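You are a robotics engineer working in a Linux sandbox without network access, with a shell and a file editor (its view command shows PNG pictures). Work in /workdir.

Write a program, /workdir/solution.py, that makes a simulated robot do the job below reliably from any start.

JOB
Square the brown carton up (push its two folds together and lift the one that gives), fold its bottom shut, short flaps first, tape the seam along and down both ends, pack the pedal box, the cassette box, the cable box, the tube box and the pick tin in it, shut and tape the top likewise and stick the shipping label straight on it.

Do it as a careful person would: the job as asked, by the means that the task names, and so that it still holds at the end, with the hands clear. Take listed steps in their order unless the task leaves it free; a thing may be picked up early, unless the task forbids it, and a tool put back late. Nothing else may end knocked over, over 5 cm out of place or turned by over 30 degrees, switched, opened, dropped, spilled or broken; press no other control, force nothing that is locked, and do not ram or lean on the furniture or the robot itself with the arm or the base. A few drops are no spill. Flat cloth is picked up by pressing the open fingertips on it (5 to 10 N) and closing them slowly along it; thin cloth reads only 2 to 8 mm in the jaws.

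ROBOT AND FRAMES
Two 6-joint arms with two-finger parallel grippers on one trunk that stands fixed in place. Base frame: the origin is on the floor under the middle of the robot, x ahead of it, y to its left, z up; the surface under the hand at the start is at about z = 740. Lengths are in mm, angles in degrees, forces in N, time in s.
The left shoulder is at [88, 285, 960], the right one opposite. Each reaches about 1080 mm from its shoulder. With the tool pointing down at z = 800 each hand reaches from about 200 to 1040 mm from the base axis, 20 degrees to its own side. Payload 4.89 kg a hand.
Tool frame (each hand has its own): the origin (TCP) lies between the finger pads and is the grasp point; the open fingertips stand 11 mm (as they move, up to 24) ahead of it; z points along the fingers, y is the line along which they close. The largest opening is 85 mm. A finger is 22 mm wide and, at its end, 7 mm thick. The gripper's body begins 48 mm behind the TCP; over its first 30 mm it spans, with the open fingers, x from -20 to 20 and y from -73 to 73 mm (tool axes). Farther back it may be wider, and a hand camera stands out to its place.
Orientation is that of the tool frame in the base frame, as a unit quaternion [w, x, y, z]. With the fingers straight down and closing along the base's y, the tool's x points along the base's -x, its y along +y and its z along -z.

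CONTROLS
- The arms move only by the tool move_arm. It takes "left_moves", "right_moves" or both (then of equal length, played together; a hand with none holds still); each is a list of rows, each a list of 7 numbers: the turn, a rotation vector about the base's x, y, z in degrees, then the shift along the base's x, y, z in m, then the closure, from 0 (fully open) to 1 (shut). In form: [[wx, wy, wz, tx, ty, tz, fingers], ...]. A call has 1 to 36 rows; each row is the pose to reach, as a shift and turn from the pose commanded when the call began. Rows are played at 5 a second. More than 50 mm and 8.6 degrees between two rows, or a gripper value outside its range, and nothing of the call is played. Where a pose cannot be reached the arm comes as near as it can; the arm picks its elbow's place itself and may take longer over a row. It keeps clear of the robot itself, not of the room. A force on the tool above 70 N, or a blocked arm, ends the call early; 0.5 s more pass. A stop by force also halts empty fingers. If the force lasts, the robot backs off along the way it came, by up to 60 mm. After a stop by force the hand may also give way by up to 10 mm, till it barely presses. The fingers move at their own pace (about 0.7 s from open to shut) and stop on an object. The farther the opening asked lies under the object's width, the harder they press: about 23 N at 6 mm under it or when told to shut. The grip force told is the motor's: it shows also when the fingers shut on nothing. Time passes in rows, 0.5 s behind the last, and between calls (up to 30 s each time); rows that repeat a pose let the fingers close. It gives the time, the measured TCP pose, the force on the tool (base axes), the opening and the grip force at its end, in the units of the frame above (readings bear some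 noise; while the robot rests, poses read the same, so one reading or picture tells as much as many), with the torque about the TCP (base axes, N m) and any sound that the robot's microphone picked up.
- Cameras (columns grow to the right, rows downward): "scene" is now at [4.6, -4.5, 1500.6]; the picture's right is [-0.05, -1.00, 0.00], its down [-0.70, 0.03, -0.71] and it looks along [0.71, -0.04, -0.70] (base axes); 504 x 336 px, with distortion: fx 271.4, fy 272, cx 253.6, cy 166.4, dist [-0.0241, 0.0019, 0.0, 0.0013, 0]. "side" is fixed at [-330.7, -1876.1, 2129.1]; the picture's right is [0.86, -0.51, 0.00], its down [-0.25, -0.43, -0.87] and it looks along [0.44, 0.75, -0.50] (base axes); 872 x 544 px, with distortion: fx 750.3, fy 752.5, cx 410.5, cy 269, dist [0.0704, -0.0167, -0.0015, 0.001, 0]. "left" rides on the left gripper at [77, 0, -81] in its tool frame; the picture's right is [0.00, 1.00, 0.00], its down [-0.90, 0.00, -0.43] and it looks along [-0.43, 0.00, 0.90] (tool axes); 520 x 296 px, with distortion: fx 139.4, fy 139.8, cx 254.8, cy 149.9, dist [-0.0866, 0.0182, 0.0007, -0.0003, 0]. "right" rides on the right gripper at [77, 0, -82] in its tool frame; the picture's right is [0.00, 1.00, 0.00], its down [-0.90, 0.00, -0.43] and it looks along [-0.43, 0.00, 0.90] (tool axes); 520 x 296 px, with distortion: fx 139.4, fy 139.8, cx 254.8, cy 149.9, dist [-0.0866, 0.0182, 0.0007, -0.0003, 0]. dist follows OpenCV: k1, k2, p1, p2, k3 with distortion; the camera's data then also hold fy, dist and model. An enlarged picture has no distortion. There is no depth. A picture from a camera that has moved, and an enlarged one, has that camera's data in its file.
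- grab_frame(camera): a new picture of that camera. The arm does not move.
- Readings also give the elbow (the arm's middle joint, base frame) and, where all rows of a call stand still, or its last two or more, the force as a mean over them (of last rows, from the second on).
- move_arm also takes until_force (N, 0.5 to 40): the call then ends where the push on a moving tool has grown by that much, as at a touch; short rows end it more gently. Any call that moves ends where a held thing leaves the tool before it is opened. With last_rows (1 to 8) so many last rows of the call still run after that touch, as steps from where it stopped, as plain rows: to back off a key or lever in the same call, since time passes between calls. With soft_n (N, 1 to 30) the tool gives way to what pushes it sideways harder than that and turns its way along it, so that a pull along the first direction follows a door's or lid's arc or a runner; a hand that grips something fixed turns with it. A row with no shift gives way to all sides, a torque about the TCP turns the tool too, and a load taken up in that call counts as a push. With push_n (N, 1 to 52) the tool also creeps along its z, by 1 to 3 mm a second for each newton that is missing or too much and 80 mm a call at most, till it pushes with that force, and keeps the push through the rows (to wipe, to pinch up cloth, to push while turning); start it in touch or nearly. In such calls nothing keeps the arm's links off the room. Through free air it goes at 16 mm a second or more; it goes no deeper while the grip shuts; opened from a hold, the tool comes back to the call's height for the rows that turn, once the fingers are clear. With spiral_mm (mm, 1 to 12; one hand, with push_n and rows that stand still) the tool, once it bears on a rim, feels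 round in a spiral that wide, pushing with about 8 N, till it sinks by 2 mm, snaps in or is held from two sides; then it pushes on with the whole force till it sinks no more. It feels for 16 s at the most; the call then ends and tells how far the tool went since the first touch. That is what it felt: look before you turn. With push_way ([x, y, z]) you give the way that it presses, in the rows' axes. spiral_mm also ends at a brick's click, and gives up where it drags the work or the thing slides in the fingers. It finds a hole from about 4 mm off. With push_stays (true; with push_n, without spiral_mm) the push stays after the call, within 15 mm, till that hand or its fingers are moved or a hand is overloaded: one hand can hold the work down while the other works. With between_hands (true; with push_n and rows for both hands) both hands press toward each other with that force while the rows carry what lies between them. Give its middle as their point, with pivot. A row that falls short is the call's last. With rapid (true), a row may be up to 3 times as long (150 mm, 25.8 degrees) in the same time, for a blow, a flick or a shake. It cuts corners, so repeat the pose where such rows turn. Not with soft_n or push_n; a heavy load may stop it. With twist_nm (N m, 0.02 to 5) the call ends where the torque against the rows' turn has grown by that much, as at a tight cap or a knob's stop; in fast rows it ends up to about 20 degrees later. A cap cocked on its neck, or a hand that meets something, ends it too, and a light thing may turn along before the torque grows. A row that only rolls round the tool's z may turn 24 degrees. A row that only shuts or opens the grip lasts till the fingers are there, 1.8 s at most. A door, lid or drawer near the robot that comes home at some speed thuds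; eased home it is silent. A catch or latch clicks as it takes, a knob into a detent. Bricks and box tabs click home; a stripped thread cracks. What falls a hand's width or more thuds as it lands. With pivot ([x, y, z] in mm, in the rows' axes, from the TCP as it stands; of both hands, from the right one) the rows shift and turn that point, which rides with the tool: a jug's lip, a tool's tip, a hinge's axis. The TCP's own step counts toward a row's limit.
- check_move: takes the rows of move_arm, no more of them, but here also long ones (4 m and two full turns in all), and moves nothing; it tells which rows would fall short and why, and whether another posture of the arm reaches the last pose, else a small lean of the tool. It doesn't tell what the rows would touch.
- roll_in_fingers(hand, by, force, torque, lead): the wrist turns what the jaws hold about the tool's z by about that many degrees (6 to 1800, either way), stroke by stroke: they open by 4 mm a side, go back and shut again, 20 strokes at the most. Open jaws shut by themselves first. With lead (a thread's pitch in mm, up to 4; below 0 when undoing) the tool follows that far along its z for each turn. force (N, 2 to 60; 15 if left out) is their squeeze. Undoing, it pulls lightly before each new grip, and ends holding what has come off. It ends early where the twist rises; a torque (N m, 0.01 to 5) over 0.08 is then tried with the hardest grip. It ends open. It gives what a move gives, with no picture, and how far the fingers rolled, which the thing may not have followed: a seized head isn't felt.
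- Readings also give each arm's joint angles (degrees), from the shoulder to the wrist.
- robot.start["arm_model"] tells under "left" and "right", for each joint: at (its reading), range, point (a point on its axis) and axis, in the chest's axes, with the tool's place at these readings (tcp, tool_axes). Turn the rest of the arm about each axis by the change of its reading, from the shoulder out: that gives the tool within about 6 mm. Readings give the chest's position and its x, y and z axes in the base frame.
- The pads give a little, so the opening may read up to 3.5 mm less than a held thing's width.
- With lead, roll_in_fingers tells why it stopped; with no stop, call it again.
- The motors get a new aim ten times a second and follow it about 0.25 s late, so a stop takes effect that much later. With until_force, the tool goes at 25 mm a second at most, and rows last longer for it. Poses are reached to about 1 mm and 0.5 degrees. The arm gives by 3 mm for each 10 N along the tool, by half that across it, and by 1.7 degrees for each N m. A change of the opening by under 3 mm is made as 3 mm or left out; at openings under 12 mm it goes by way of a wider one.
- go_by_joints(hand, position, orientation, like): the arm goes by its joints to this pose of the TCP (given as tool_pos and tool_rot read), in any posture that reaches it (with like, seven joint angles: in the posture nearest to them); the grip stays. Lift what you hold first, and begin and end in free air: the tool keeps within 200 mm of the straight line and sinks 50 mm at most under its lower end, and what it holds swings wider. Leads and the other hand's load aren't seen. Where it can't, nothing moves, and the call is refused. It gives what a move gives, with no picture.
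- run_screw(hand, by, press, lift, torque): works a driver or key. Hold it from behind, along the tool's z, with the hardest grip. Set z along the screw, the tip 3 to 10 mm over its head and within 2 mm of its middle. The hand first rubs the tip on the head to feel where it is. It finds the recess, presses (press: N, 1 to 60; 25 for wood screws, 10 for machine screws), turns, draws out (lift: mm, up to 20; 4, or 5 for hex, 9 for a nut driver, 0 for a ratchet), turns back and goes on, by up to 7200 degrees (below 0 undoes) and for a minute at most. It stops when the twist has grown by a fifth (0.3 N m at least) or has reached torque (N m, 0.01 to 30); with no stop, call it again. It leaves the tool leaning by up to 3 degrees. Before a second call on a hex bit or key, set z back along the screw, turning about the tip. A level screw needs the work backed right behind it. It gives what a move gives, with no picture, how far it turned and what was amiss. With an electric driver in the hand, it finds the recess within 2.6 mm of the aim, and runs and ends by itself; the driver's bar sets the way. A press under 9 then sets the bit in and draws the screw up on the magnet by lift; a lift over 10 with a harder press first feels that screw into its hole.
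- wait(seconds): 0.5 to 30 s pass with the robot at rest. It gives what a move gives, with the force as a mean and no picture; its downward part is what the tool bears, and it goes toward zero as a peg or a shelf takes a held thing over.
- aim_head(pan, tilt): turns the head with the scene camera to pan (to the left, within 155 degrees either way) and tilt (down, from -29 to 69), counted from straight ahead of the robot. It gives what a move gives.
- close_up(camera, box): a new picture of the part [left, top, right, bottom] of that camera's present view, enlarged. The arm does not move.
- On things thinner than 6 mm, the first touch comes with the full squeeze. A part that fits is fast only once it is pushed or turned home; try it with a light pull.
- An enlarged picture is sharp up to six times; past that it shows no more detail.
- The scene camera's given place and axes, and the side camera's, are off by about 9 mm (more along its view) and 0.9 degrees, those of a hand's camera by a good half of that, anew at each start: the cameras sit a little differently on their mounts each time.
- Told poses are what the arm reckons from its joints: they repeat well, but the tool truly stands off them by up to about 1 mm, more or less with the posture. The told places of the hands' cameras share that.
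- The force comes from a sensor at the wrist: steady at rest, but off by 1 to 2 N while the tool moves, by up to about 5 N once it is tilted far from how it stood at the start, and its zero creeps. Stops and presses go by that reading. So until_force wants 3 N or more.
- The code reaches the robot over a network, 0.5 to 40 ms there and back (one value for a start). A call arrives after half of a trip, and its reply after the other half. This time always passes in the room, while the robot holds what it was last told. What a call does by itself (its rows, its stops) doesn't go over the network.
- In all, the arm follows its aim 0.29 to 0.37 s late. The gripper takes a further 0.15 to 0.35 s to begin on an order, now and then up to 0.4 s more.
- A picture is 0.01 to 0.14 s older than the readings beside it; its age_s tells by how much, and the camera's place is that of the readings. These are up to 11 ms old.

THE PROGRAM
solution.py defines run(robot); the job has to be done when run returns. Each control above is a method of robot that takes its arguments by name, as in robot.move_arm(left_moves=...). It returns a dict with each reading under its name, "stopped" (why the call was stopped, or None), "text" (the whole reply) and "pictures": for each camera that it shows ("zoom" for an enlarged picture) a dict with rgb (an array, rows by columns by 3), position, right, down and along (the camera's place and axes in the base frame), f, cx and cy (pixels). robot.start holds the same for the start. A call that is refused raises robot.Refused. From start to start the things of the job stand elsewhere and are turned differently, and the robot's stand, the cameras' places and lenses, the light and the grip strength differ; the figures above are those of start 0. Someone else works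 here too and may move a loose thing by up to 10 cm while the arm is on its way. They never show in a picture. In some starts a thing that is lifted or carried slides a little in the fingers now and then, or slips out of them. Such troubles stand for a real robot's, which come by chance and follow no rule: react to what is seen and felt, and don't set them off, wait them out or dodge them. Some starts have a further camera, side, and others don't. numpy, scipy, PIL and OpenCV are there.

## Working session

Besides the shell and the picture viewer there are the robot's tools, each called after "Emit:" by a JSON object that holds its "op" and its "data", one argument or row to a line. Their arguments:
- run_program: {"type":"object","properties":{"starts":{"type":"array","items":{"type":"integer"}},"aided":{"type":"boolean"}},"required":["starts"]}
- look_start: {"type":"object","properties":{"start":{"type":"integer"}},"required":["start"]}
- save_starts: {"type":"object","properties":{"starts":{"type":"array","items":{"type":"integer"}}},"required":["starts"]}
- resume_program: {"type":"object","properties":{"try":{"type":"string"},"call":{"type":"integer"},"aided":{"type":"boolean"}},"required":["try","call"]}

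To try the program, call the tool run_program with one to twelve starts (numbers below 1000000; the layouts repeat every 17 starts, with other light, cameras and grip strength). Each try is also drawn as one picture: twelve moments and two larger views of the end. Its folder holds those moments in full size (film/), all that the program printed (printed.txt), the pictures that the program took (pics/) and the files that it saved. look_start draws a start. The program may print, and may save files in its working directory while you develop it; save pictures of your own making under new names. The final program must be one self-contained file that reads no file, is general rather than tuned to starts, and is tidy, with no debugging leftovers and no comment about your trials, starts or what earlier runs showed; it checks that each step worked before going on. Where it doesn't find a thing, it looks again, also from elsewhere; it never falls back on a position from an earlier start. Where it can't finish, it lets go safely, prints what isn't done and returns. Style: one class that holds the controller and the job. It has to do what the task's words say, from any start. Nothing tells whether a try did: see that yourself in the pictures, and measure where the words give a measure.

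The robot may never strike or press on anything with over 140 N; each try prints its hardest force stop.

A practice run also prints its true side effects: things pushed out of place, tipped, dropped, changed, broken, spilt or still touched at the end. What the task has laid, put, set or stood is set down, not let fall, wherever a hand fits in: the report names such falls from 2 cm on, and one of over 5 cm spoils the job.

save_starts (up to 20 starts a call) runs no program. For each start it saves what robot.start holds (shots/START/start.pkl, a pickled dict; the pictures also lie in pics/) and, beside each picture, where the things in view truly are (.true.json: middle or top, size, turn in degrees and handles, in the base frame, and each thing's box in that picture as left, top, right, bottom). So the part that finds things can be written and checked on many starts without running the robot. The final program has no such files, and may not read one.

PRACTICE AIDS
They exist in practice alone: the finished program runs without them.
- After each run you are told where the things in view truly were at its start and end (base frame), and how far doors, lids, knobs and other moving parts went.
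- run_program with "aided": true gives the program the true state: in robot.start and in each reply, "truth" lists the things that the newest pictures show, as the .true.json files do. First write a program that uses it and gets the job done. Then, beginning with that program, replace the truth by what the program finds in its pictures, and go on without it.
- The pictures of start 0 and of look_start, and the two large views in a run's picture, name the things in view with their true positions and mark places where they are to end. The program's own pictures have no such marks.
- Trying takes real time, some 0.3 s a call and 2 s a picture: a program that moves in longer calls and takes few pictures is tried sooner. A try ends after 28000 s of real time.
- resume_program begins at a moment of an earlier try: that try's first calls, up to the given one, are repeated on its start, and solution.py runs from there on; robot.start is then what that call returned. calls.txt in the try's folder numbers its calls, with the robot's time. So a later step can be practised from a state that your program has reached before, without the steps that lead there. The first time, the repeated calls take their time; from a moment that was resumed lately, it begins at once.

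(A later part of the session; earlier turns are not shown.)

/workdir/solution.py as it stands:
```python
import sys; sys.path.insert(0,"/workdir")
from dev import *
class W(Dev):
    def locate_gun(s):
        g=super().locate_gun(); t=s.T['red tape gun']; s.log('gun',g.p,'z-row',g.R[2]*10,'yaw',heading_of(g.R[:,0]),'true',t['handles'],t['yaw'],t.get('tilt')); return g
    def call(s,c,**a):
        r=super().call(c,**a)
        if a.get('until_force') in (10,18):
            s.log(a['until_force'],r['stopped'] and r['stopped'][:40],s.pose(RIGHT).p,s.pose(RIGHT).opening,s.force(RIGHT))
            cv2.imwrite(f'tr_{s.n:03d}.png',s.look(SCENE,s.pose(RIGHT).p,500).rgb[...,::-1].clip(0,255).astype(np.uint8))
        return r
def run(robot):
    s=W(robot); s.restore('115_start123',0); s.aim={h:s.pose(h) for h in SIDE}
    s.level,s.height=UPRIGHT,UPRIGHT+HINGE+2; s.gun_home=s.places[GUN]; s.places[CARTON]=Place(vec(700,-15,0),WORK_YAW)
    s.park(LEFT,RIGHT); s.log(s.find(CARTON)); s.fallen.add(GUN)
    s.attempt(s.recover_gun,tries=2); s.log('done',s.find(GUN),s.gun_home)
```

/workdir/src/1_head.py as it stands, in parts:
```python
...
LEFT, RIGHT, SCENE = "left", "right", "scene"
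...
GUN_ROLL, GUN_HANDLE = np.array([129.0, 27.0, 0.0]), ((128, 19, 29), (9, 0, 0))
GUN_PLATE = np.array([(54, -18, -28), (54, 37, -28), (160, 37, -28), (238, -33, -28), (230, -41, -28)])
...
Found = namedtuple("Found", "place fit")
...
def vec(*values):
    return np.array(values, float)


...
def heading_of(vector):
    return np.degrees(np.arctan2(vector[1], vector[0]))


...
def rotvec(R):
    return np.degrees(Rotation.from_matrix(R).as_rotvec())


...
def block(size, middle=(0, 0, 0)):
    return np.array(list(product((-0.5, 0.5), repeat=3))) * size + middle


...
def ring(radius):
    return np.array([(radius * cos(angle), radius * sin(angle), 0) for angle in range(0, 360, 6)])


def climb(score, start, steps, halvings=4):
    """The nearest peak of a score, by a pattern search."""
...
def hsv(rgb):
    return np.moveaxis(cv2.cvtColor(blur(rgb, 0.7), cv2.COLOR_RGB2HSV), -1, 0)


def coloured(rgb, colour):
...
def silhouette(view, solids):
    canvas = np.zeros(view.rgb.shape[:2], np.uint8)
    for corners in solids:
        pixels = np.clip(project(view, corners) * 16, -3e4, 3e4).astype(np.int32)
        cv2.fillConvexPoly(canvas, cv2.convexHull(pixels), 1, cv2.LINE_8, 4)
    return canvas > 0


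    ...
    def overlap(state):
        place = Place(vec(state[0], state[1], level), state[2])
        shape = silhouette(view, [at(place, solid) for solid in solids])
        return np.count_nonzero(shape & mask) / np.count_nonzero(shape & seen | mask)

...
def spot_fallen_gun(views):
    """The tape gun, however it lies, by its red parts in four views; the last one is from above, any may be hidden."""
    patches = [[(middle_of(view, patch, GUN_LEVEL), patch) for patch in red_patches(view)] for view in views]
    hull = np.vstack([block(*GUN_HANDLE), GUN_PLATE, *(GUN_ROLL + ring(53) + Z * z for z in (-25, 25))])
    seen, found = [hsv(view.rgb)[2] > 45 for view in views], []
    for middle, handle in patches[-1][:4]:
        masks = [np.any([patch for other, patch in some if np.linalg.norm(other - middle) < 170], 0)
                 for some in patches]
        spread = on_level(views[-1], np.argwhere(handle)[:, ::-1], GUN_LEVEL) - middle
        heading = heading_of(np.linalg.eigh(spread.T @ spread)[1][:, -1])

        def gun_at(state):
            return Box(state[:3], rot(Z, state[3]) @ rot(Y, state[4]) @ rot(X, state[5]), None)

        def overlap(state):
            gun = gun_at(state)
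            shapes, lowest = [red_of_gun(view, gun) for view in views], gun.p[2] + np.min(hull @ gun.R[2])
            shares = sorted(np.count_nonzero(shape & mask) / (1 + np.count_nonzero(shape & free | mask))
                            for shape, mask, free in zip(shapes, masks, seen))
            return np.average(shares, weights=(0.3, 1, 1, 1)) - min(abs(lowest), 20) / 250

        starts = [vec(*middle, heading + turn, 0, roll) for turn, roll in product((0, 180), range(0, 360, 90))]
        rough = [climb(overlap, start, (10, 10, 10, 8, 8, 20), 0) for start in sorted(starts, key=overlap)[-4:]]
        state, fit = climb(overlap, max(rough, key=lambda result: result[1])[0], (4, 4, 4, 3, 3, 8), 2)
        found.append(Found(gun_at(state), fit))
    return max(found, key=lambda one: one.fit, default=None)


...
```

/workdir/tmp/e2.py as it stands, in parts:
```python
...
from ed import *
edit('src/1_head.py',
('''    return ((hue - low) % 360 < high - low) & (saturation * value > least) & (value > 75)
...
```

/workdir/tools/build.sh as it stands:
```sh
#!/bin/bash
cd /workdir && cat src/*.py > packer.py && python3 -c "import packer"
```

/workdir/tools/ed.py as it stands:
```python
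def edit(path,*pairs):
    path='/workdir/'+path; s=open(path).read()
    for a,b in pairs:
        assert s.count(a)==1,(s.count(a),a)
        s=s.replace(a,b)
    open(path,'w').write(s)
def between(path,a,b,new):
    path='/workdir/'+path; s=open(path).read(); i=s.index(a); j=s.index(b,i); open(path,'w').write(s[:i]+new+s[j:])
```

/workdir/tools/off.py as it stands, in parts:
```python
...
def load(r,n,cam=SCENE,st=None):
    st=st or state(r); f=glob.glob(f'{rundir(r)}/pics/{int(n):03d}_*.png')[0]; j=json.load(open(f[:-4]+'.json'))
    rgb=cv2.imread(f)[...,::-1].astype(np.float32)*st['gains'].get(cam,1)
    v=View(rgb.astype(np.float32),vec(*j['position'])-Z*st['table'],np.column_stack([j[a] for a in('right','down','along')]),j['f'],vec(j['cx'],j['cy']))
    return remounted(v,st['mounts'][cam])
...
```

View /workdir/tmp/m.png

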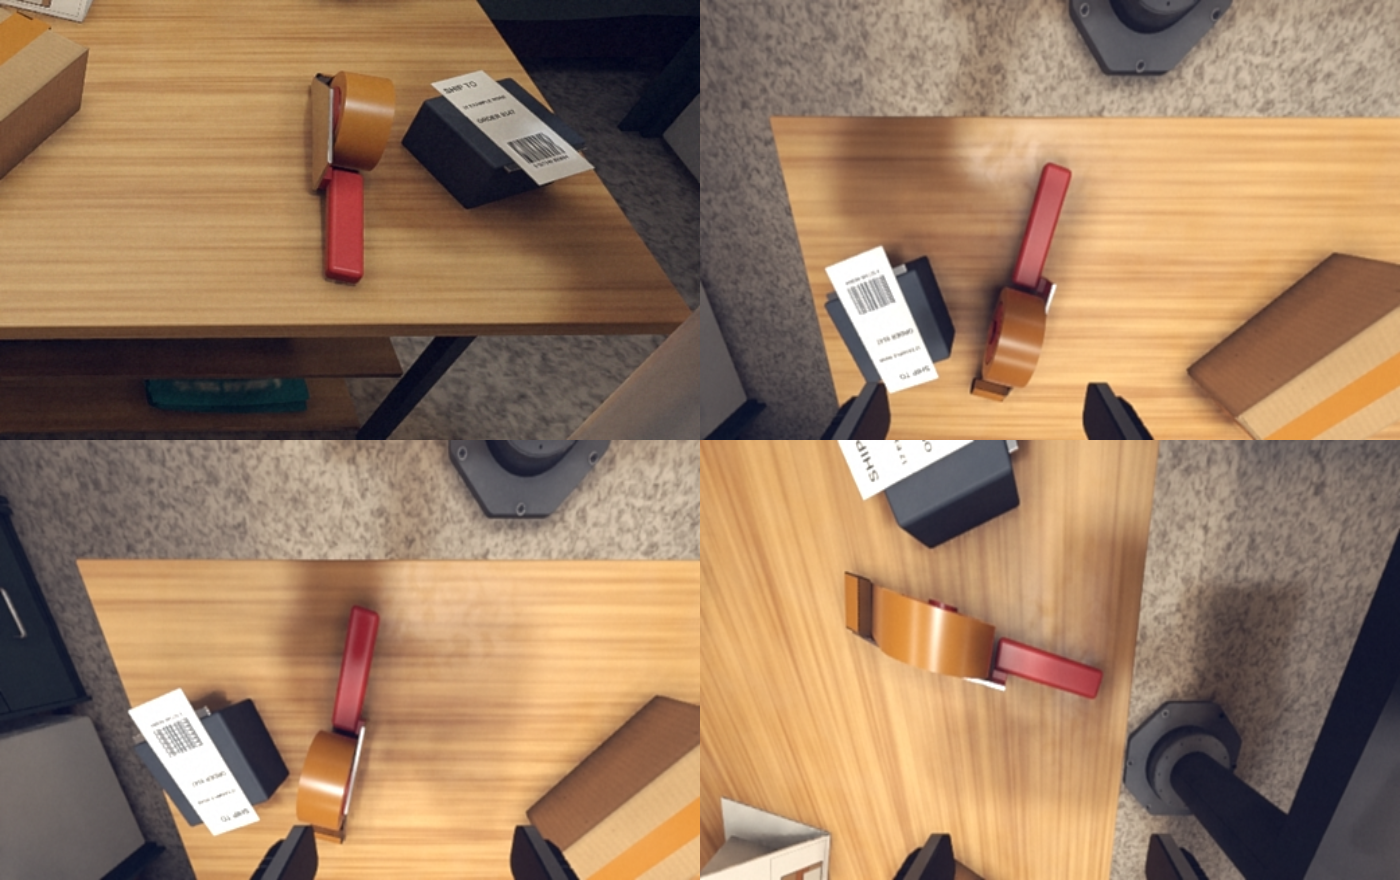

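```bash
cd /workdir && cp packer.py tmp/packer_old.py && python3 - <<'E'
import sys; sys.path.insert(0,'tools')
from ed import edit
edit('src/1_head.py',
('''    hull = np.vstack([block(*GUN_HANDLE), GUN_PLATE, *(GUN_ROLL + ring(53) + Z * z for z in (-25, 25))])
    seen, found = [hsv(view.rgb)[2] > 45 for view in views], []
''','''    tape = np.vstack([GUN_ROLL + ring(53) + Z * z for z in (-25, 25)])
    hull, seen = np.vstack([block(*GUN_HANDLE), GUN_PLATE, tape]), [hsv(view.rgb)[2] > 45 for view in views]
    tints, found = [coloured(view.rgb, "orange") | coloured(view.rgb, "red") for view in views], []
'''),
('''            return np.average(shares, weights=(0.3, 1, 1, 1)) - min(abs(lowest), 20) / 250

        starts = [vec(*middle, heading + turn, 0, roll) for turn, roll in product((0, 180), range(0, 360, 90))]
        rough = [climb(overlap, start, (10, 10, 10, 8, 8, 20), 0) for start in sorted(starts, key=overlap)[-4:]]
        state, fit = climb(overlap, max(rough, key=lambda result: result[1])[0], (4, 4, 4, 3, 3, 8), 2)
''','''            return np.average(shares, weights=(0.3, 1, 1, 1)) - abs(min(lowest, 20)) / 250

        def with_roll(state):
            """The handle looks alike from both ends; the tape roll tells them apart."""
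            gun = gun_at(state)
            rolls = (silhouette(view, [gun.p + tape @ gun.R.T]) for view in views)
            return overlap(state) + 0.3 * np.mean([np.count_nonzero(roll & tint) / (1 + np.count_nonzero(roll))
                                                   for roll, tint in zip(rolls, tints)])

        starts = [vec(*middle, heading + turn, 0, roll) for turn, roll in product((0, 180), range(0, 360, 90))]
        rough = [climb(with_roll, start, (10, 10, 10, 8, 8, 20), 0) for start in sorted(starts, key=with_roll)[-4:]]
        state, fit = climb(overlap, max(rough, key=lambda result: result[1])[0], (4, 4, 4, 3, 3, 8), 2)
'''))
E
sh tools/build.sh; nproc; cat > tmp/gunset.py <<'E'
import sys,time; sys.path[:0]=['/workdir/tools','/workdir/tmp']
from off import *
import packer_old
from multiprocessing import Pool
cv2.setNumThreads(1)
C=[]
st=state('115_start123')
for n,ns in enumerate(((565,568,571,574),(587,590,593,596),(607,610,613,616),(624,627,630,633),(642,645,648,651),(660,663,666,669),(675,678,681,684),(694,697,700,703),(709,712,715,718),(726,729,732,736),(749,752,755,758))):
    C.append((f'123:{n}',[load('113_start123',k,SCENE if i==0 else RIGHT,st) for i,k in enumerate(ns)],None))
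for f in sorted(glob.glob('/workdir/runs/*/gun.pkl')):
    for i,(vs,g,*_) in enumerate(pickle.load(open(f,'rb'))):
        if len(vs)==4: C.append((f'{f[14:17]}:{i}',[v._replace(rgb=v.rgb.astype(np.float32)) for v in vs],g))
def one(k):
    name,vs,g=C[k]; out=[name]
    for m in (packer_old,packer):
        t=time.time(); r=m.spot_fallen_gun(vs); b=r and r.place
        out.append(r and (f'{r.fit:.2f} '+(f'd{np.linalg.norm(b.p-g.p):.0f} a{np.linalg.norm(rotvec(g.R.T@b.R)):.0f}' if g else f'yaw {heading_of(b.R[:,0]):.0f} up {(10*b.R[2]).round()}')+f' {time.time()-t:.0f}s'))
    return ' | '.join(map(str,out))
with Pool(os.cpu_count()) as p:
    for l in p.imap(one,range(len(C))): print(l,flush=True)
E
time OMP_NUM_THREADS=1 python3 tmp/gunset.py
```

```text
2
123:0 | 0.74 yaw 164 up [-2. -9. -3.] 0s | 0.74 yaw -14 up [ 0. 10. -0.] 1s
123:1 | 0.75 yaw 164 up [-2. -9. -3.] 0s | 0.73 yaw -16 up [ 0. 10.  0.] 0s
123:2 | 0.75 yaw 165 up [-2. -9. -3.] 0s | 0.74 yaw -15 up [ 0. 10.  0.] 0s
123:3 | 0.76 yaw -15 up [ 0. 10.  0.] 0s | 0.76 yaw -15 up [ 0. 10.  0.] 1s
123:4 | 0.74 yaw 2 up [ 1. -9. -4.] 0s | 0.76 yaw 2 up [ 0. 10. -2.] 0s
123:5 | 0.74 yaw 1 up [  1. -10.  -1.] 0s | 0.81 yaw 1 up [ 1. 10. -2.] 0s
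123:6 | 0.75 yaw 1 up [ 1. -9. -3.] 0s | 0.77 yaw 0 up [ 4. -9. -1.] 0s
123:7 | 0.73 yaw 2 up [  1. -10.  -3.] 0s | 0.80 yaw 1 up [ 1. 10. -2.] 0s
123:8 | 0.82 yaw 1 up [ 1. 10. -0.] 0s | 0.73 yaw 3 up [ 0. 10. -2.] 0s
123:9 | 0.82 yaw 21 up [  1.   0. -10.] 1s | 0.82 yaw 21 up [  1.   0. -10.] 1s
123:10 | 0.92 yaw -19 up [ 0.  0. 10.] 1s | 0.92 yaw -19 up [ 0.  0. 10.] 1s
083:0 | 0.91 d2 a2 1s | 0.91 d2 a2 1s
083:1 | 0.90 d2 a2 1s | 0.90 d2 a2 1s
083:2 | 0.79 d7 a5 1s | 0.79 d7 a5 1s
084:0 | 0.92 yaw -16 up [ 0.  0. 10.] 1s | 0.92 yaw -16 up [ 0.  0. 10.] 1s
084:1 | 0.66 d13 a4 1s | 0.49 d14 a159 1s
084:2 | 0.71 d13 a6 0s | 0.52 d6 a163 0s
084:3 | 0.66 yaw -170 up [4. 9. 3.] 0s | 0.66 yaw -170 up [4. 9. 3.] 1s
085:0 | 0.92 yaw -28 up [ 0.  1. 10.] 1s | 0.92 yaw -28 up [ 0.  1. 10.] 1s
085:1 | 0.75 d11 a11 1s | 0.75 d11 a11 1s
085:2 | 0.91 d2 a2 1s | 0.91 d2 a2 1s
085:3 | 0.77 d4 a1 1s | 0.77 d4 a1 1s
085:4 | 0.69 d14 a180 1s | 0.55 d11 a160 0s
085:5 | 0.82 d2 a2 1s | 0.82 d2 a2 1s
085:6 | 0.87 d3 a2 1s | 0.87 d3 a2 1s
085:7 | 0.90 d2 a2 1s | 0.90 d2 a2 1s
085:8 | 0.89 d3 a2 1s | 0.89 d3 a2 1s
085:9 | 0.87 d6 a6 1s | 0.87 d6 a6 1s
086:0 | 0.78 yaw -169 up [  0.   0. -10.] 1s | 0.78 yaw -169 up [  0.   0. -10.] 1s
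086:1 | 0.81 yaw -168 up [  0.   0. -10.] 1s | 0.81 yaw -168 up [  0.   0. -10.] 1s
086:2 | 0.91 yaw -16 up [ 0.  0. 10.] 1s | 0.91 yaw -16 up [ 0.  0. 10.] 1s
086:3 | 0.81 yaw -125 up [  1.   0. -10.] 1s | 0.81 yaw -125 up [  1.   0. -10.] 1s
086:4 | 0.82 yaw -124 up [  1.  -0. -10.] 1s | 0.82 yaw -124 up [  1.  -0. -10.] 1s
086:5 | 0.80 yaw -124 up [  0.   0. -10.] 0s | 0.80 yaw -124 up [  0.   0. -10.] 1s
086:6 | 0.91 yaw -16 up [ 0.  0. 10.] 1s | 0.91 yaw -16 up [ 0.  0. 10.] 1s
086:7 | None | None
086:8 | None | None
088:0 | 0.92 yaw -19 up [ 0.  0. 10.] 1s | 0.92 yaw -19 up [ 0.  0. 10.] 2s
088:1 | None | None
088:2 | None | None
088:3 | None | None
088:4 | None | None
088:5 | None | None
088:6 | None | None
089:0 | 0.80 yaw -5 up [  0.   0. -10.] 1s | 0.80 yaw -5 up [  0.   0. -10.] 1s
089:1 | 0.92 yaw -9 up [ 0.  0. 10.] 1s | 0.92 yaw -9 up [ 0.  0. 10.] 1s
089:2 | 0.61 yaw -4 up [-0.  0. 10.] 1s | 0.61 yaw -4 up [-0.  0. 10.] 2s
089:3 | 0.61 yaw -5 up [-0.  0. 10.] 1s | 0.61 yaw -5 up [-0.  0. 10.] 1s
089:4 | 0.92 yaw -9 up [ 0.  0. 10.] 1s | 0.92 yaw -9 up [ 0.  0. 10.] 1s
090:0 | 0.77 yaw -51 up [  0.   0. -10.] 0s | 0.77 yaw -51 up [  0.   0. -10.] 0s
090:1 | 0.92 yaw -16 up [ 0.  0. 10.] 1s | 0.92 yaw -16 up [ 0.  0. 10.] 2s
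090:2 | 0.84 yaw -84 up [ -0.   0. -10.] 1s | 0.84 yaw -84 up [ -0.   0. -10.] 1s
090:3 | 0.79 yaw -86 up [  0.   0. -10.] 1s | 0.79 yaw -86 up [  0.   0. -10.] 1s
090:4 | 0.82 yaw -85 up [  0.   0. -10.] 1s | 0.82 yaw -85 up [  0.   0. -10.] 1s
090:5 | 0.91 yaw -16 up [ 0.  0. 10.] 1s | 0.91 yaw -16 up [ 0.  0. 10.] 2s
090:6 | 0.80 yaw -154 up [  1.   0. -10.] 1s | 0.80 yaw -154 up [  1.   0. -10.] 1s
090:7 | 0.80 yaw -153 up [  0.   0. -10.] 1s | 0.80 yaw -153 up [  0.   0. -10.] 1s
090:8 | 0.92 yaw -16 up [ 0.  0. 10.] 1s | 0.92 yaw -16 up [ 0.  0. 10.] 1s
090:9 | 0.81 yaw 67 up [  3. -10.  -0.] 0s | 0.81 yaw 67 up [  3. -10.  -0.] 0s
090:10 | 0.90 yaw 64 up [-0.  0. 10.] 1s | 0.90 yaw 64 up [-0.  0. 10.] 1s
090:11 | 0.92 yaw -16 up [ 0.  0. 10.] 1s | 0.92 yaw -16 up [ 0.  0. 10.] 1s
091:0 | 0.77 yaw -121 up [  1.  -0. -10.] 1s | 0.77 yaw -121 up [  1.  -0. -10.] 1s
091:1 | 0.82 yaw -121 up [  1.  -0. -10.] 1s | 0.82 yaw -121 up [  1.  -0. -10.] 1s
091:2 | 0.77 yaw -119 up [  0.   0. -10.] 1s | 0.77 yaw -119 up [  0.   0. -10.] 1s
091:3 | 0.92 yaw -8 up [ 0.  0. 10.] 1s | 0.92 yaw -8 up [ 0.  0. 10.] 1s
091:4 | 0.78 yaw -112 up [  0.   0. -10.] 1s | 0.78 yaw -112 up [  0.   0. -10.] 1s
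091:5 | 0.81 yaw -114 up [  1.  -0. -10.] 1s | 0.81 yaw -114 up [  1.  -0. -10.] 1s
091:6 | 0.81 yaw -113 up [  1.  -1. -10.] 1s | 0.81 yaw -113 up [  1.  -1. -10.] 1s
091:7 | 0.93 yaw -8 up [ 0.  0. 10.] 1s | 0.93 yaw -8 up [ 0.  0. 10.] 1s
091:8 | 0.80 yaw -60 up [  0.   0. -10.] 1s | 0.80 yaw -60 up [  0.   0. -10.] 1s
091:9 | 0.79 yaw -60 up [  0.   0. -10.] 1s | 0.79 yaw -60 up [  0.   0. -10.] 1s
091:10 | 0.92 yaw -7 up [ 0.  0. 10.] 1s | 0.92 yaw -7 up [ 0.  0. 10.] 1s
091:11 | 0.82 yaw -150 up [  1.   0. -10.] 1s | 0.82 yaw -150 up [  1.   0. -10.] 1s
091:12 | 0.81 yaw -152 up [  1.   0. -10.] 1s | 0.81 yaw -152 up [  1.   0. -10.] 1s
091:13 | 0.92 yaw -9 up [ 0.  0. 10.] 1s | 0.92 yaw -9 up [ 0.  0. 10.] 1s
097:0 | 0.85 d3 a3 1s | 0.85 d3 a3 1s
097:1 | 0.93 d1 a2 1s | 0.93 d1 a2 1s
real	0m55.442s
user	1m46.969s
sys	0m0.318s
```

```bash
cd /workdir && python3 - <<'E'
import sys; sys.path.insert(0,'tools')
from ed import edit
edit('src/1_head.py',
('''        starts = [vec(*middle, heading + turn, 0, roll) for turn, roll in product((0, 180), range(0, 360, 90))]
        rough = [climb(with_roll, start, (10, 10, 10, 8, 8, 20), 0) for start in sorted(starts, key=with_roll)[-4:]]
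        state, fit = climb(overlap, max(rough, key=lambda result: result[1])[0], (4, 4, 4, 3, 3, 8), 2)
        found.append(Found(gun_at(state), fit))
''','''        starts = (vec(*middle, heading + turn, 0, roll) for turn, roll in product((0, 180), range(0, 360, 45)))
        rough = sorted((climb(with_roll, start, (10, 10, 10, 8, 8, 20), 0)[0] for start in starts), key=with_roll)
        state = max((climb(overlap, start, (4, 4, 4, 3, 3, 8), 2)[0] for start in rough[-4:]), key=with_roll)
        found.append(Found(gun_at(state), overlap(state)))
'''))
E
sh tools/build.sh; time OMP_NUM_THREADS=1 python3 tmp/gunset.py | grep -v None | awk -F'|' '{split($2,a," "); split($3,b," "); if ($1 ~ /^123|^08[345]|^097|090:9/ || b[1]<a[1]-0.015 || (a[2]=="yaw" && (a[3]-b[3])^2>25)) print}'
```

```text
123:0 | 0.74 yaw 164 up [-2. -9. -3.] 0s | 0.76 yaw -16 up [ 4. -9. -2.] 2s
123:1 | 0.75 yaw 164 up [-2. -9. -3.] 0s | 0.79 yaw -16 up [ 1. 10. -0.] 2s
123:2 | 0.75 yaw 165 up [-2. -9. -3.] 0s | 0.80 yaw -15 up [ 1. 10. -2.] 2s
123:3 | 0.76 yaw -15 up [ 0. 10.  0.] 0s | 0.77 yaw -17 up [ 4. -9. -1.] 2s
123:4 | 0.74 yaw 2 up [ 1. -9. -4.] 0s | 0.79 yaw 1 up [ 1. 10. -1.] 2s
123:5 | 0.74 yaw 1 up [  1. -10.  -1.] 0s | 0.81 yaw 1 up [ 1. 10. -2.] 2s
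123:6 | 0.75 yaw 1 up [ 1. -9. -3.] 0s | 0.83 yaw 0 up [ 1. 10. -0.] 2s
123:7 | 0.73 yaw 2 up [  1. -10.  -3.] 0s | 0.80 yaw 2 up [ 1. 10. -2.] 2s
123:8 | 0.82 yaw 1 up [ 1. 10. -0.] 0s | 0.82 yaw 1 up [ 1. 10. -2.] 2s
123:9 | 0.82 yaw 21 up [  1.   0. -10.] 1s | 0.82 yaw 21 up [  1.   0. -10.] 4s
123:10 | 0.92 yaw -19 up [ 0.  0. 10.] 1s | 0.92 yaw -19 up [ 0.  0. 10.] 6s
083:0 | 0.91 d2 a2 1s | 0.91 d2 a1 5s
083:1 | 0.90 d2 a2 1s | 0.90 d2 a2 6s
083:2 | 0.79 d7 a5 1s | 0.79 d7 a5 4s
084:0 | 0.92 yaw -16 up [ 0.  0. 10.] 1s | 0.92 yaw -16 up [ 0.  0. 10.] 7s
084:1 | 0.66 d13 a4 1s | 0.70 d7 a3 5s
084:2 | 0.71 d13 a6 0s | 0.79 d4 a6 3s
084:3 | 0.66 yaw -170 up [4. 9. 3.] 1s | 0.66 yaw -170 up [4. 9. 3.] 3s
085:0 | 0.92 yaw -28 up [ 0.  1. 10.] 1s | 0.93 yaw -28 up [ 0.  0. 10.] 6s
085:1 | 0.75 d11 a11 1s | 0.83 d3 a5 7s
085:2 | 0.91 d2 a2 1s | 0.92 d3 a2 9s
085:3 | 0.77 d4 a1 1s | 0.77 d4 a1 7s
085:4 | 0.69 d14 a180 1s | 0.74 d6 a4 4s
085:5 | 0.82 d2 a2 1s | 0.82 d2 a2 7s
085:6 | 0.87 d3 a2 1s | 0.88 d3 a3 8s
085:7 | 0.90 d2 a2 2s | 0.90 d2 a2 9s
085:8 | 0.89 d3 a2 1s | 0.89 d3 a2 7s
085:9 | 0.87 d6 a6 1s | 0.89 d3 a2 8s
090:9 | 0.81 yaw 67 up [  3. -10.  -0.] 0s | 0.83 yaw 67 up [ 3. -9. -0.] 3s
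097:0 | 0.85 d3 a3 1s | 0.85 d3 a3 5s
097:1 | 0.93 d1 a2 1s | 0.93 d0 a1 6s
real	3m56.610s
user	7m36.042s
sys	0m0.305s
```

Emit:
{"op": "resume_program", "data": {
  "try": "113_start123",
  "call": 511,
  "aided": true
}}

```text
start 123: the program ran to its end; ended at 918 s after 52 calls; force stops 0; side effects: none; picture: runs/118_start123/film.png
truly, at the start (base frame, mm): brown carton middle [621.0, -77.0, 742.0], turned -19.0 degrees; pedal box middle [507.0, 300.0, 764.0], turned 84.0 degrees; brown carton inside top [606.0, -119.0, 818.0], turned -19.0 degrees; cassette box middle [596.0, 286.0, 780.0], turned 79.0 degrees; cable box middle [688.0, 262.0, 759.0], turned 85.0 degrees; tube box middle [554.0, 406.0, 762.0], turned 169.0 degrees; pick tin middle [691.0, 378.0, 755.0], turned 175.0 degrees; shipping label middle [645.0, -586.0, 815.0], turned -71.0 degrees; brown carton front bottom flap middle [591.0, -161.0, 742.0], turned to 0.0 degrees (shut 90.0, open 0.0); brown carton left bottom flap middle [559.0, -146.0, 748.0], turned to 0.0 degrees (shut 90.0, open 0.0); white order tray middle [607.0, 325.0, 746.0], turned 81.0 degrees; brown carton back bottom flap middle [733.0, -211.0, 751.0], turned to 0.0 degrees (shut 90.0, open 0.0); brown carton left wall middle [587.0, -66.0, 748.0], turned to 2.0 degrees (shut 90.0, open 0.0); brown carton back wall middle [762.0, -127.0, 751.0], turned to 178.0 degrees (shut 90.0, open 0.0); red tape gun middle [652.0, -394.0, 769.0], turned -1.0 degrees; brown carton left top flap middle [615.0, 15.0, 748.0], turned to 0.0 degrees (shut 90.0, open 0.0)
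truly, at the end (base frame, mm): brown carton middle [757.0, 46.0, 792.0], turned -41.0 degrees; shipping label middle [645.0, -586.0, 815.0], turned -71.0 degrees; label feeder middle [648.0, -585.0, 777.0], turned -71.0 degrees; red tape gun middle [652.0, -392.0, 769.0], turned 0.0 degrees; white order tray middle [607.0, 325.0, 746.0], turned 81.0 degrees
truly, parts that move: brown carton front bottom flap turns from 90 (shut) to 0 (open) degrees: 0 at the start, 0 to 0 on the way, 0 at the end; brown carton left bottom flap turns from 90 (shut) to 0 (open) degrees: 0 at the start, 0 to 0 on the way, 0 at the end; brown carton back bottom flap turns from 90 (shut) to 0 (open) degrees: 0 at the start, 0 to 90 on the way, 90 at the end; brown carton left wall turns from 90 (shut) to 0 (open) degrees: 2 at the start, 2 to 87.5 on the way, 87.5 at the end; brown carton back wall turns from 90 (shut) to 0 (open) degrees: 178 at the start, 92.5 to 178 on the way, 92.5 at the end; brown carton left top flap turns from 90 (shut) to 0 (open) degrees: 0 at the start, 0 to 90 on the way, 90 at the end; brown carton back top flap turns from 90 (shut) to 0 (open) degrees: 90.2 at the start, 90.2 to 90.2 on the way, 90.2 at the end; brown carton right top flap turns from 90 (shut) to 0 (open) degrees: 90 at the start, 90 to 90 on the way, 90 at the end
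[4] t=849 (710,-12,48.6)
[15] t=856 gun [ 542. -397.   22.] z-row [ 0.8 10.  -0.2] yaw -15.3 true ((543.0 -397.0 758.0)) -16.0 90
[18] t=866 10 None [ 664.  -430.5  107.9] 85.3 [ 0.  -0.7 -0.4]
[21] t=874 18 None [ 690.7 -333.4   85.4] 49.9 [ 0.4 -5.2 -1.4]
[37] t=888 gun [ 558.4 -356.8   29. ] z-row [ 0.   0.2 10. ] yaw -7.1 true ((557.0 -356.0 769.0)) -8.0 0
[52] t=918 done (562,-409,0.3) (562,-410,-0.0)
```

```bash
cd /workdir && sh tools/build.sh && cp packer.py solution.py && cp solution.py tmp/solution_119.py && md5sum solution.py && wc -l solution.py && awk 'length>120' solution.py | wc -l; python3 -m pyflakes solution.py 2>&1 | head; python3 - <<'E'
import ast,re
src=open('/workdir/solution.py').read(); t=ast.parse(src)
names=[n.name for n in ast.walk(t) if isinstance(n,ast.FunctionDef)]+[x.id for n in t.body if isinstance(n,ast.Assign) for tg in n.targets for x in ast.walk(tg) if isinstance(x,ast.Name)]
print('used once:',[n for n in set(names) if len(re.findall(r'\b'+n+r'\b',src))<2])
print(re.findall(r'open\(|pickle|truth|imwrite',src))
E
diff tmp/solution_113.py solution.py
```

```text
6b41c2073b86a9cc0bf6d6d62579b5a5  solution.py
2055 solution.py
0
python3.13: No module named pyflakes
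used once: ['__init__', 'run']
[]
285a286,294
> def tipping_way(gun, lean):
>     """Poses that hold the roll of the gun that stands on its edge, and tilt it about the rim of its plate."""
>     across, roll = -unit(gun.R[:, 2] * vec(1, 1, 0)), gun.p + gun.R @ GUN_ROLL
>     rim = roll * vec(1, 1, 0) + across * 28
>     p, R, _ = tips_at(roll + Z * 28, down(wrap(heading_of(across) + 90, 180)) @ rot(Y, lean), 50)
>     tilts = ((rot(np.cross(Z, across), angle), rise) for angle, rise in ((0, 0), (8, 3), (25, 3), (45, 3), (55, 1)))
>     return [Pose(rim + tilt @ (p - rim) + Z * rise, tilt @ R, 40) for tilt, rise in tilts]
> 
> 
685,686c694,696
<     hull = np.vstack([block(*GUN_HANDLE), GUN_PLATE, *(GUN_ROLL + ring(53) + Z * z for z in (-25, 25))])
<     seen, found = [hsv(view.rgb)[2] > 45 for view in views], []
---
>     tape = np.vstack([GUN_ROLL + ring(53) + Z * z for z in (-25, 25)])
>     hull, seen = np.vstack([block(*GUN_HANDLE), GUN_PLATE, tape]), [hsv(view.rgb)[2] > 45 for view in views]
>     tints, found = [coloured(view.rgb, "orange") | coloured(view.rgb, "red") for view in views], []
701c711
<             return np.average(shares, weights=(0.3, 1, 1, 1)) - min(abs(lowest), 20) / 250
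---
>             return np.average(shares, weights=(0.3, 1, 1, 1)) - abs(min(lowest, 20)) / 250
703,706c713,723
<         starts = [vec(*middle, heading + turn, 0, roll) for turn, roll in product((0, 180), range(0, 360, 90))]
<         rough = [climb(overlap, start, (10, 10, 10, 8, 8, 20), 0) for start in sorted(starts, key=overlap)[-4:]]
<         state, fit = climb(overlap, max(rough, key=lambda result: result[1])[0], (4, 4, 4, 3, 3, 8), 2)
<         found.append(Found(gun_at(state), fit))
---
>         def with_roll(state):
>             """The handle looks alike from both ends; the tape roll tells them apart."""
>             gun = gun_at(state)
>             rolls = (silhouette(view, [gun.p + tape @ gun.R.T]) for view in views)
>             return overlap(state) + 0.3 * np.mean([np.count_nonzero(roll & tint) / (1 + np.count_nonzero(roll))
>                                                    for roll, tint in zip(rolls, tints)])
> 
>         starts = (vec(*middle, heading + turn, 0, roll) for turn, roll in product((0, 180), range(0, 360, 45)))
>         rough = sorted((climb(with_roll, start, (10, 10, 10, 8, 8, 20), 0)[0] for start in starts), key=with_roll)
>         state = max((climb(overlap, start, (4, 4, 4, 3, 3, 8), 2)[0] for start in rough[-4:]), key=with_roll)
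>         found.append(Found(gun_at(state), overlap(state)))
1257c1274,1275
<         rim = outline(FLAT_HALF_WIDTH, FLAT_HALF_LENGTH, 20)
---
>         rim, tips = outline(FLAT_HALF_WIDTH, FLAT_HALF_LENGTH, 20), ENDS * BESIDE_FOLD + X * ALONG_FOLD
>         knuckles = np.vstack([tips + ENDS * 36 + X * x for x in (-20, 0, 20)])
1260c1278,1279
<             return min(room(at(place, rim)).min(), room(at(place, ENDS * BESIDE_FOLD + X * ALONG_FOLD)).min() - 19)
---
>             return min(room(at(place, rim)).min(), room(at(place, tips)).min() - 19,
>                        tall_room(at(place, knuckles)).min())
1304c1323
<             if same_place(self.recheck(FLAT), start):
---
>             if distance(self.recheck(FLAT), start) < 25:
1631,1637d1649
<     def press_on(self, point, force):
<         pose = poking(point)
<         self.come_over(pose, 40)
<         unloaded = self.force(RIGHT)
<         self.go(RIGHT, shifted(pose, -Z * 20), step=8, until_force=3)
<         self.bear(RIGHT, -Z, force, unloaded, 2.0, 8)
< 
1639,1643c1651,1662
<         """Tip the tape gun over from its edge onto its plate, with a fingertip on its roll."""
<         across = -unit(gun.R[:, 2] * vec(1, 1, 0))
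<         self.press_on(gun.p + gun.R @ GUN_ROLL + across * 8 + Z * 53, 6)
<         self.go(RIGHT, *(self.off(RIGHT, across * shift + Z * rise) for shift, rise in ((30, 0), (60, -14), (60, 80))),
<                 step=10)
---
>         """Take the tape gun by its roll and tip it from its edge onto its plate; False if that is out of reach."""
>         for lean in (0, 25, -25):
>             way = tipping_way(gun, lean)
>             grip = way[0]._replace(opening=OPEN)
>             if self.in_reach(RIGHT, [shifted(grip, Z * 60), *way]):
>                 self.come_over(grip, 60)
>                 if self.go(RIGHT, grip, step=15, until_force=10):
>                     self.grip(way[0].opening, RIGHT)
>                     self.go(RIGHT, *way, step=10, until_force=18)
>                     self.grip(OPEN, RIGHT)
>                 return self.go(RIGHT, self.off(RIGHT, self.aim[RIGHT].R[:, 2] * -50), step=10)
>         return False
1650c1669,1673
<         self.press_on(roll + Z * 28, 12)
---
>         poke = poking(roll + Z * 28)
>         self.come_over(poke, 45)
>         unloaded = self.force(RIGHT)
>         self.go(RIGHT, shifted(poke, -Z * 20), step=8, until_force=3)
>         self.bear(RIGHT, -Z, 12, unloaded, 2.0, 8)
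1683,1685c1706
<             elif abs(gun.R[2, 1]) > 0.6:
<                 self.topple_gun(gun)
<             elif not self.swing_gun(gun):
---
>             elif not (self.topple_gun(gun) if abs(gun.R[2, 1]) > 0.6 else self.swing_gun(gun)):
```

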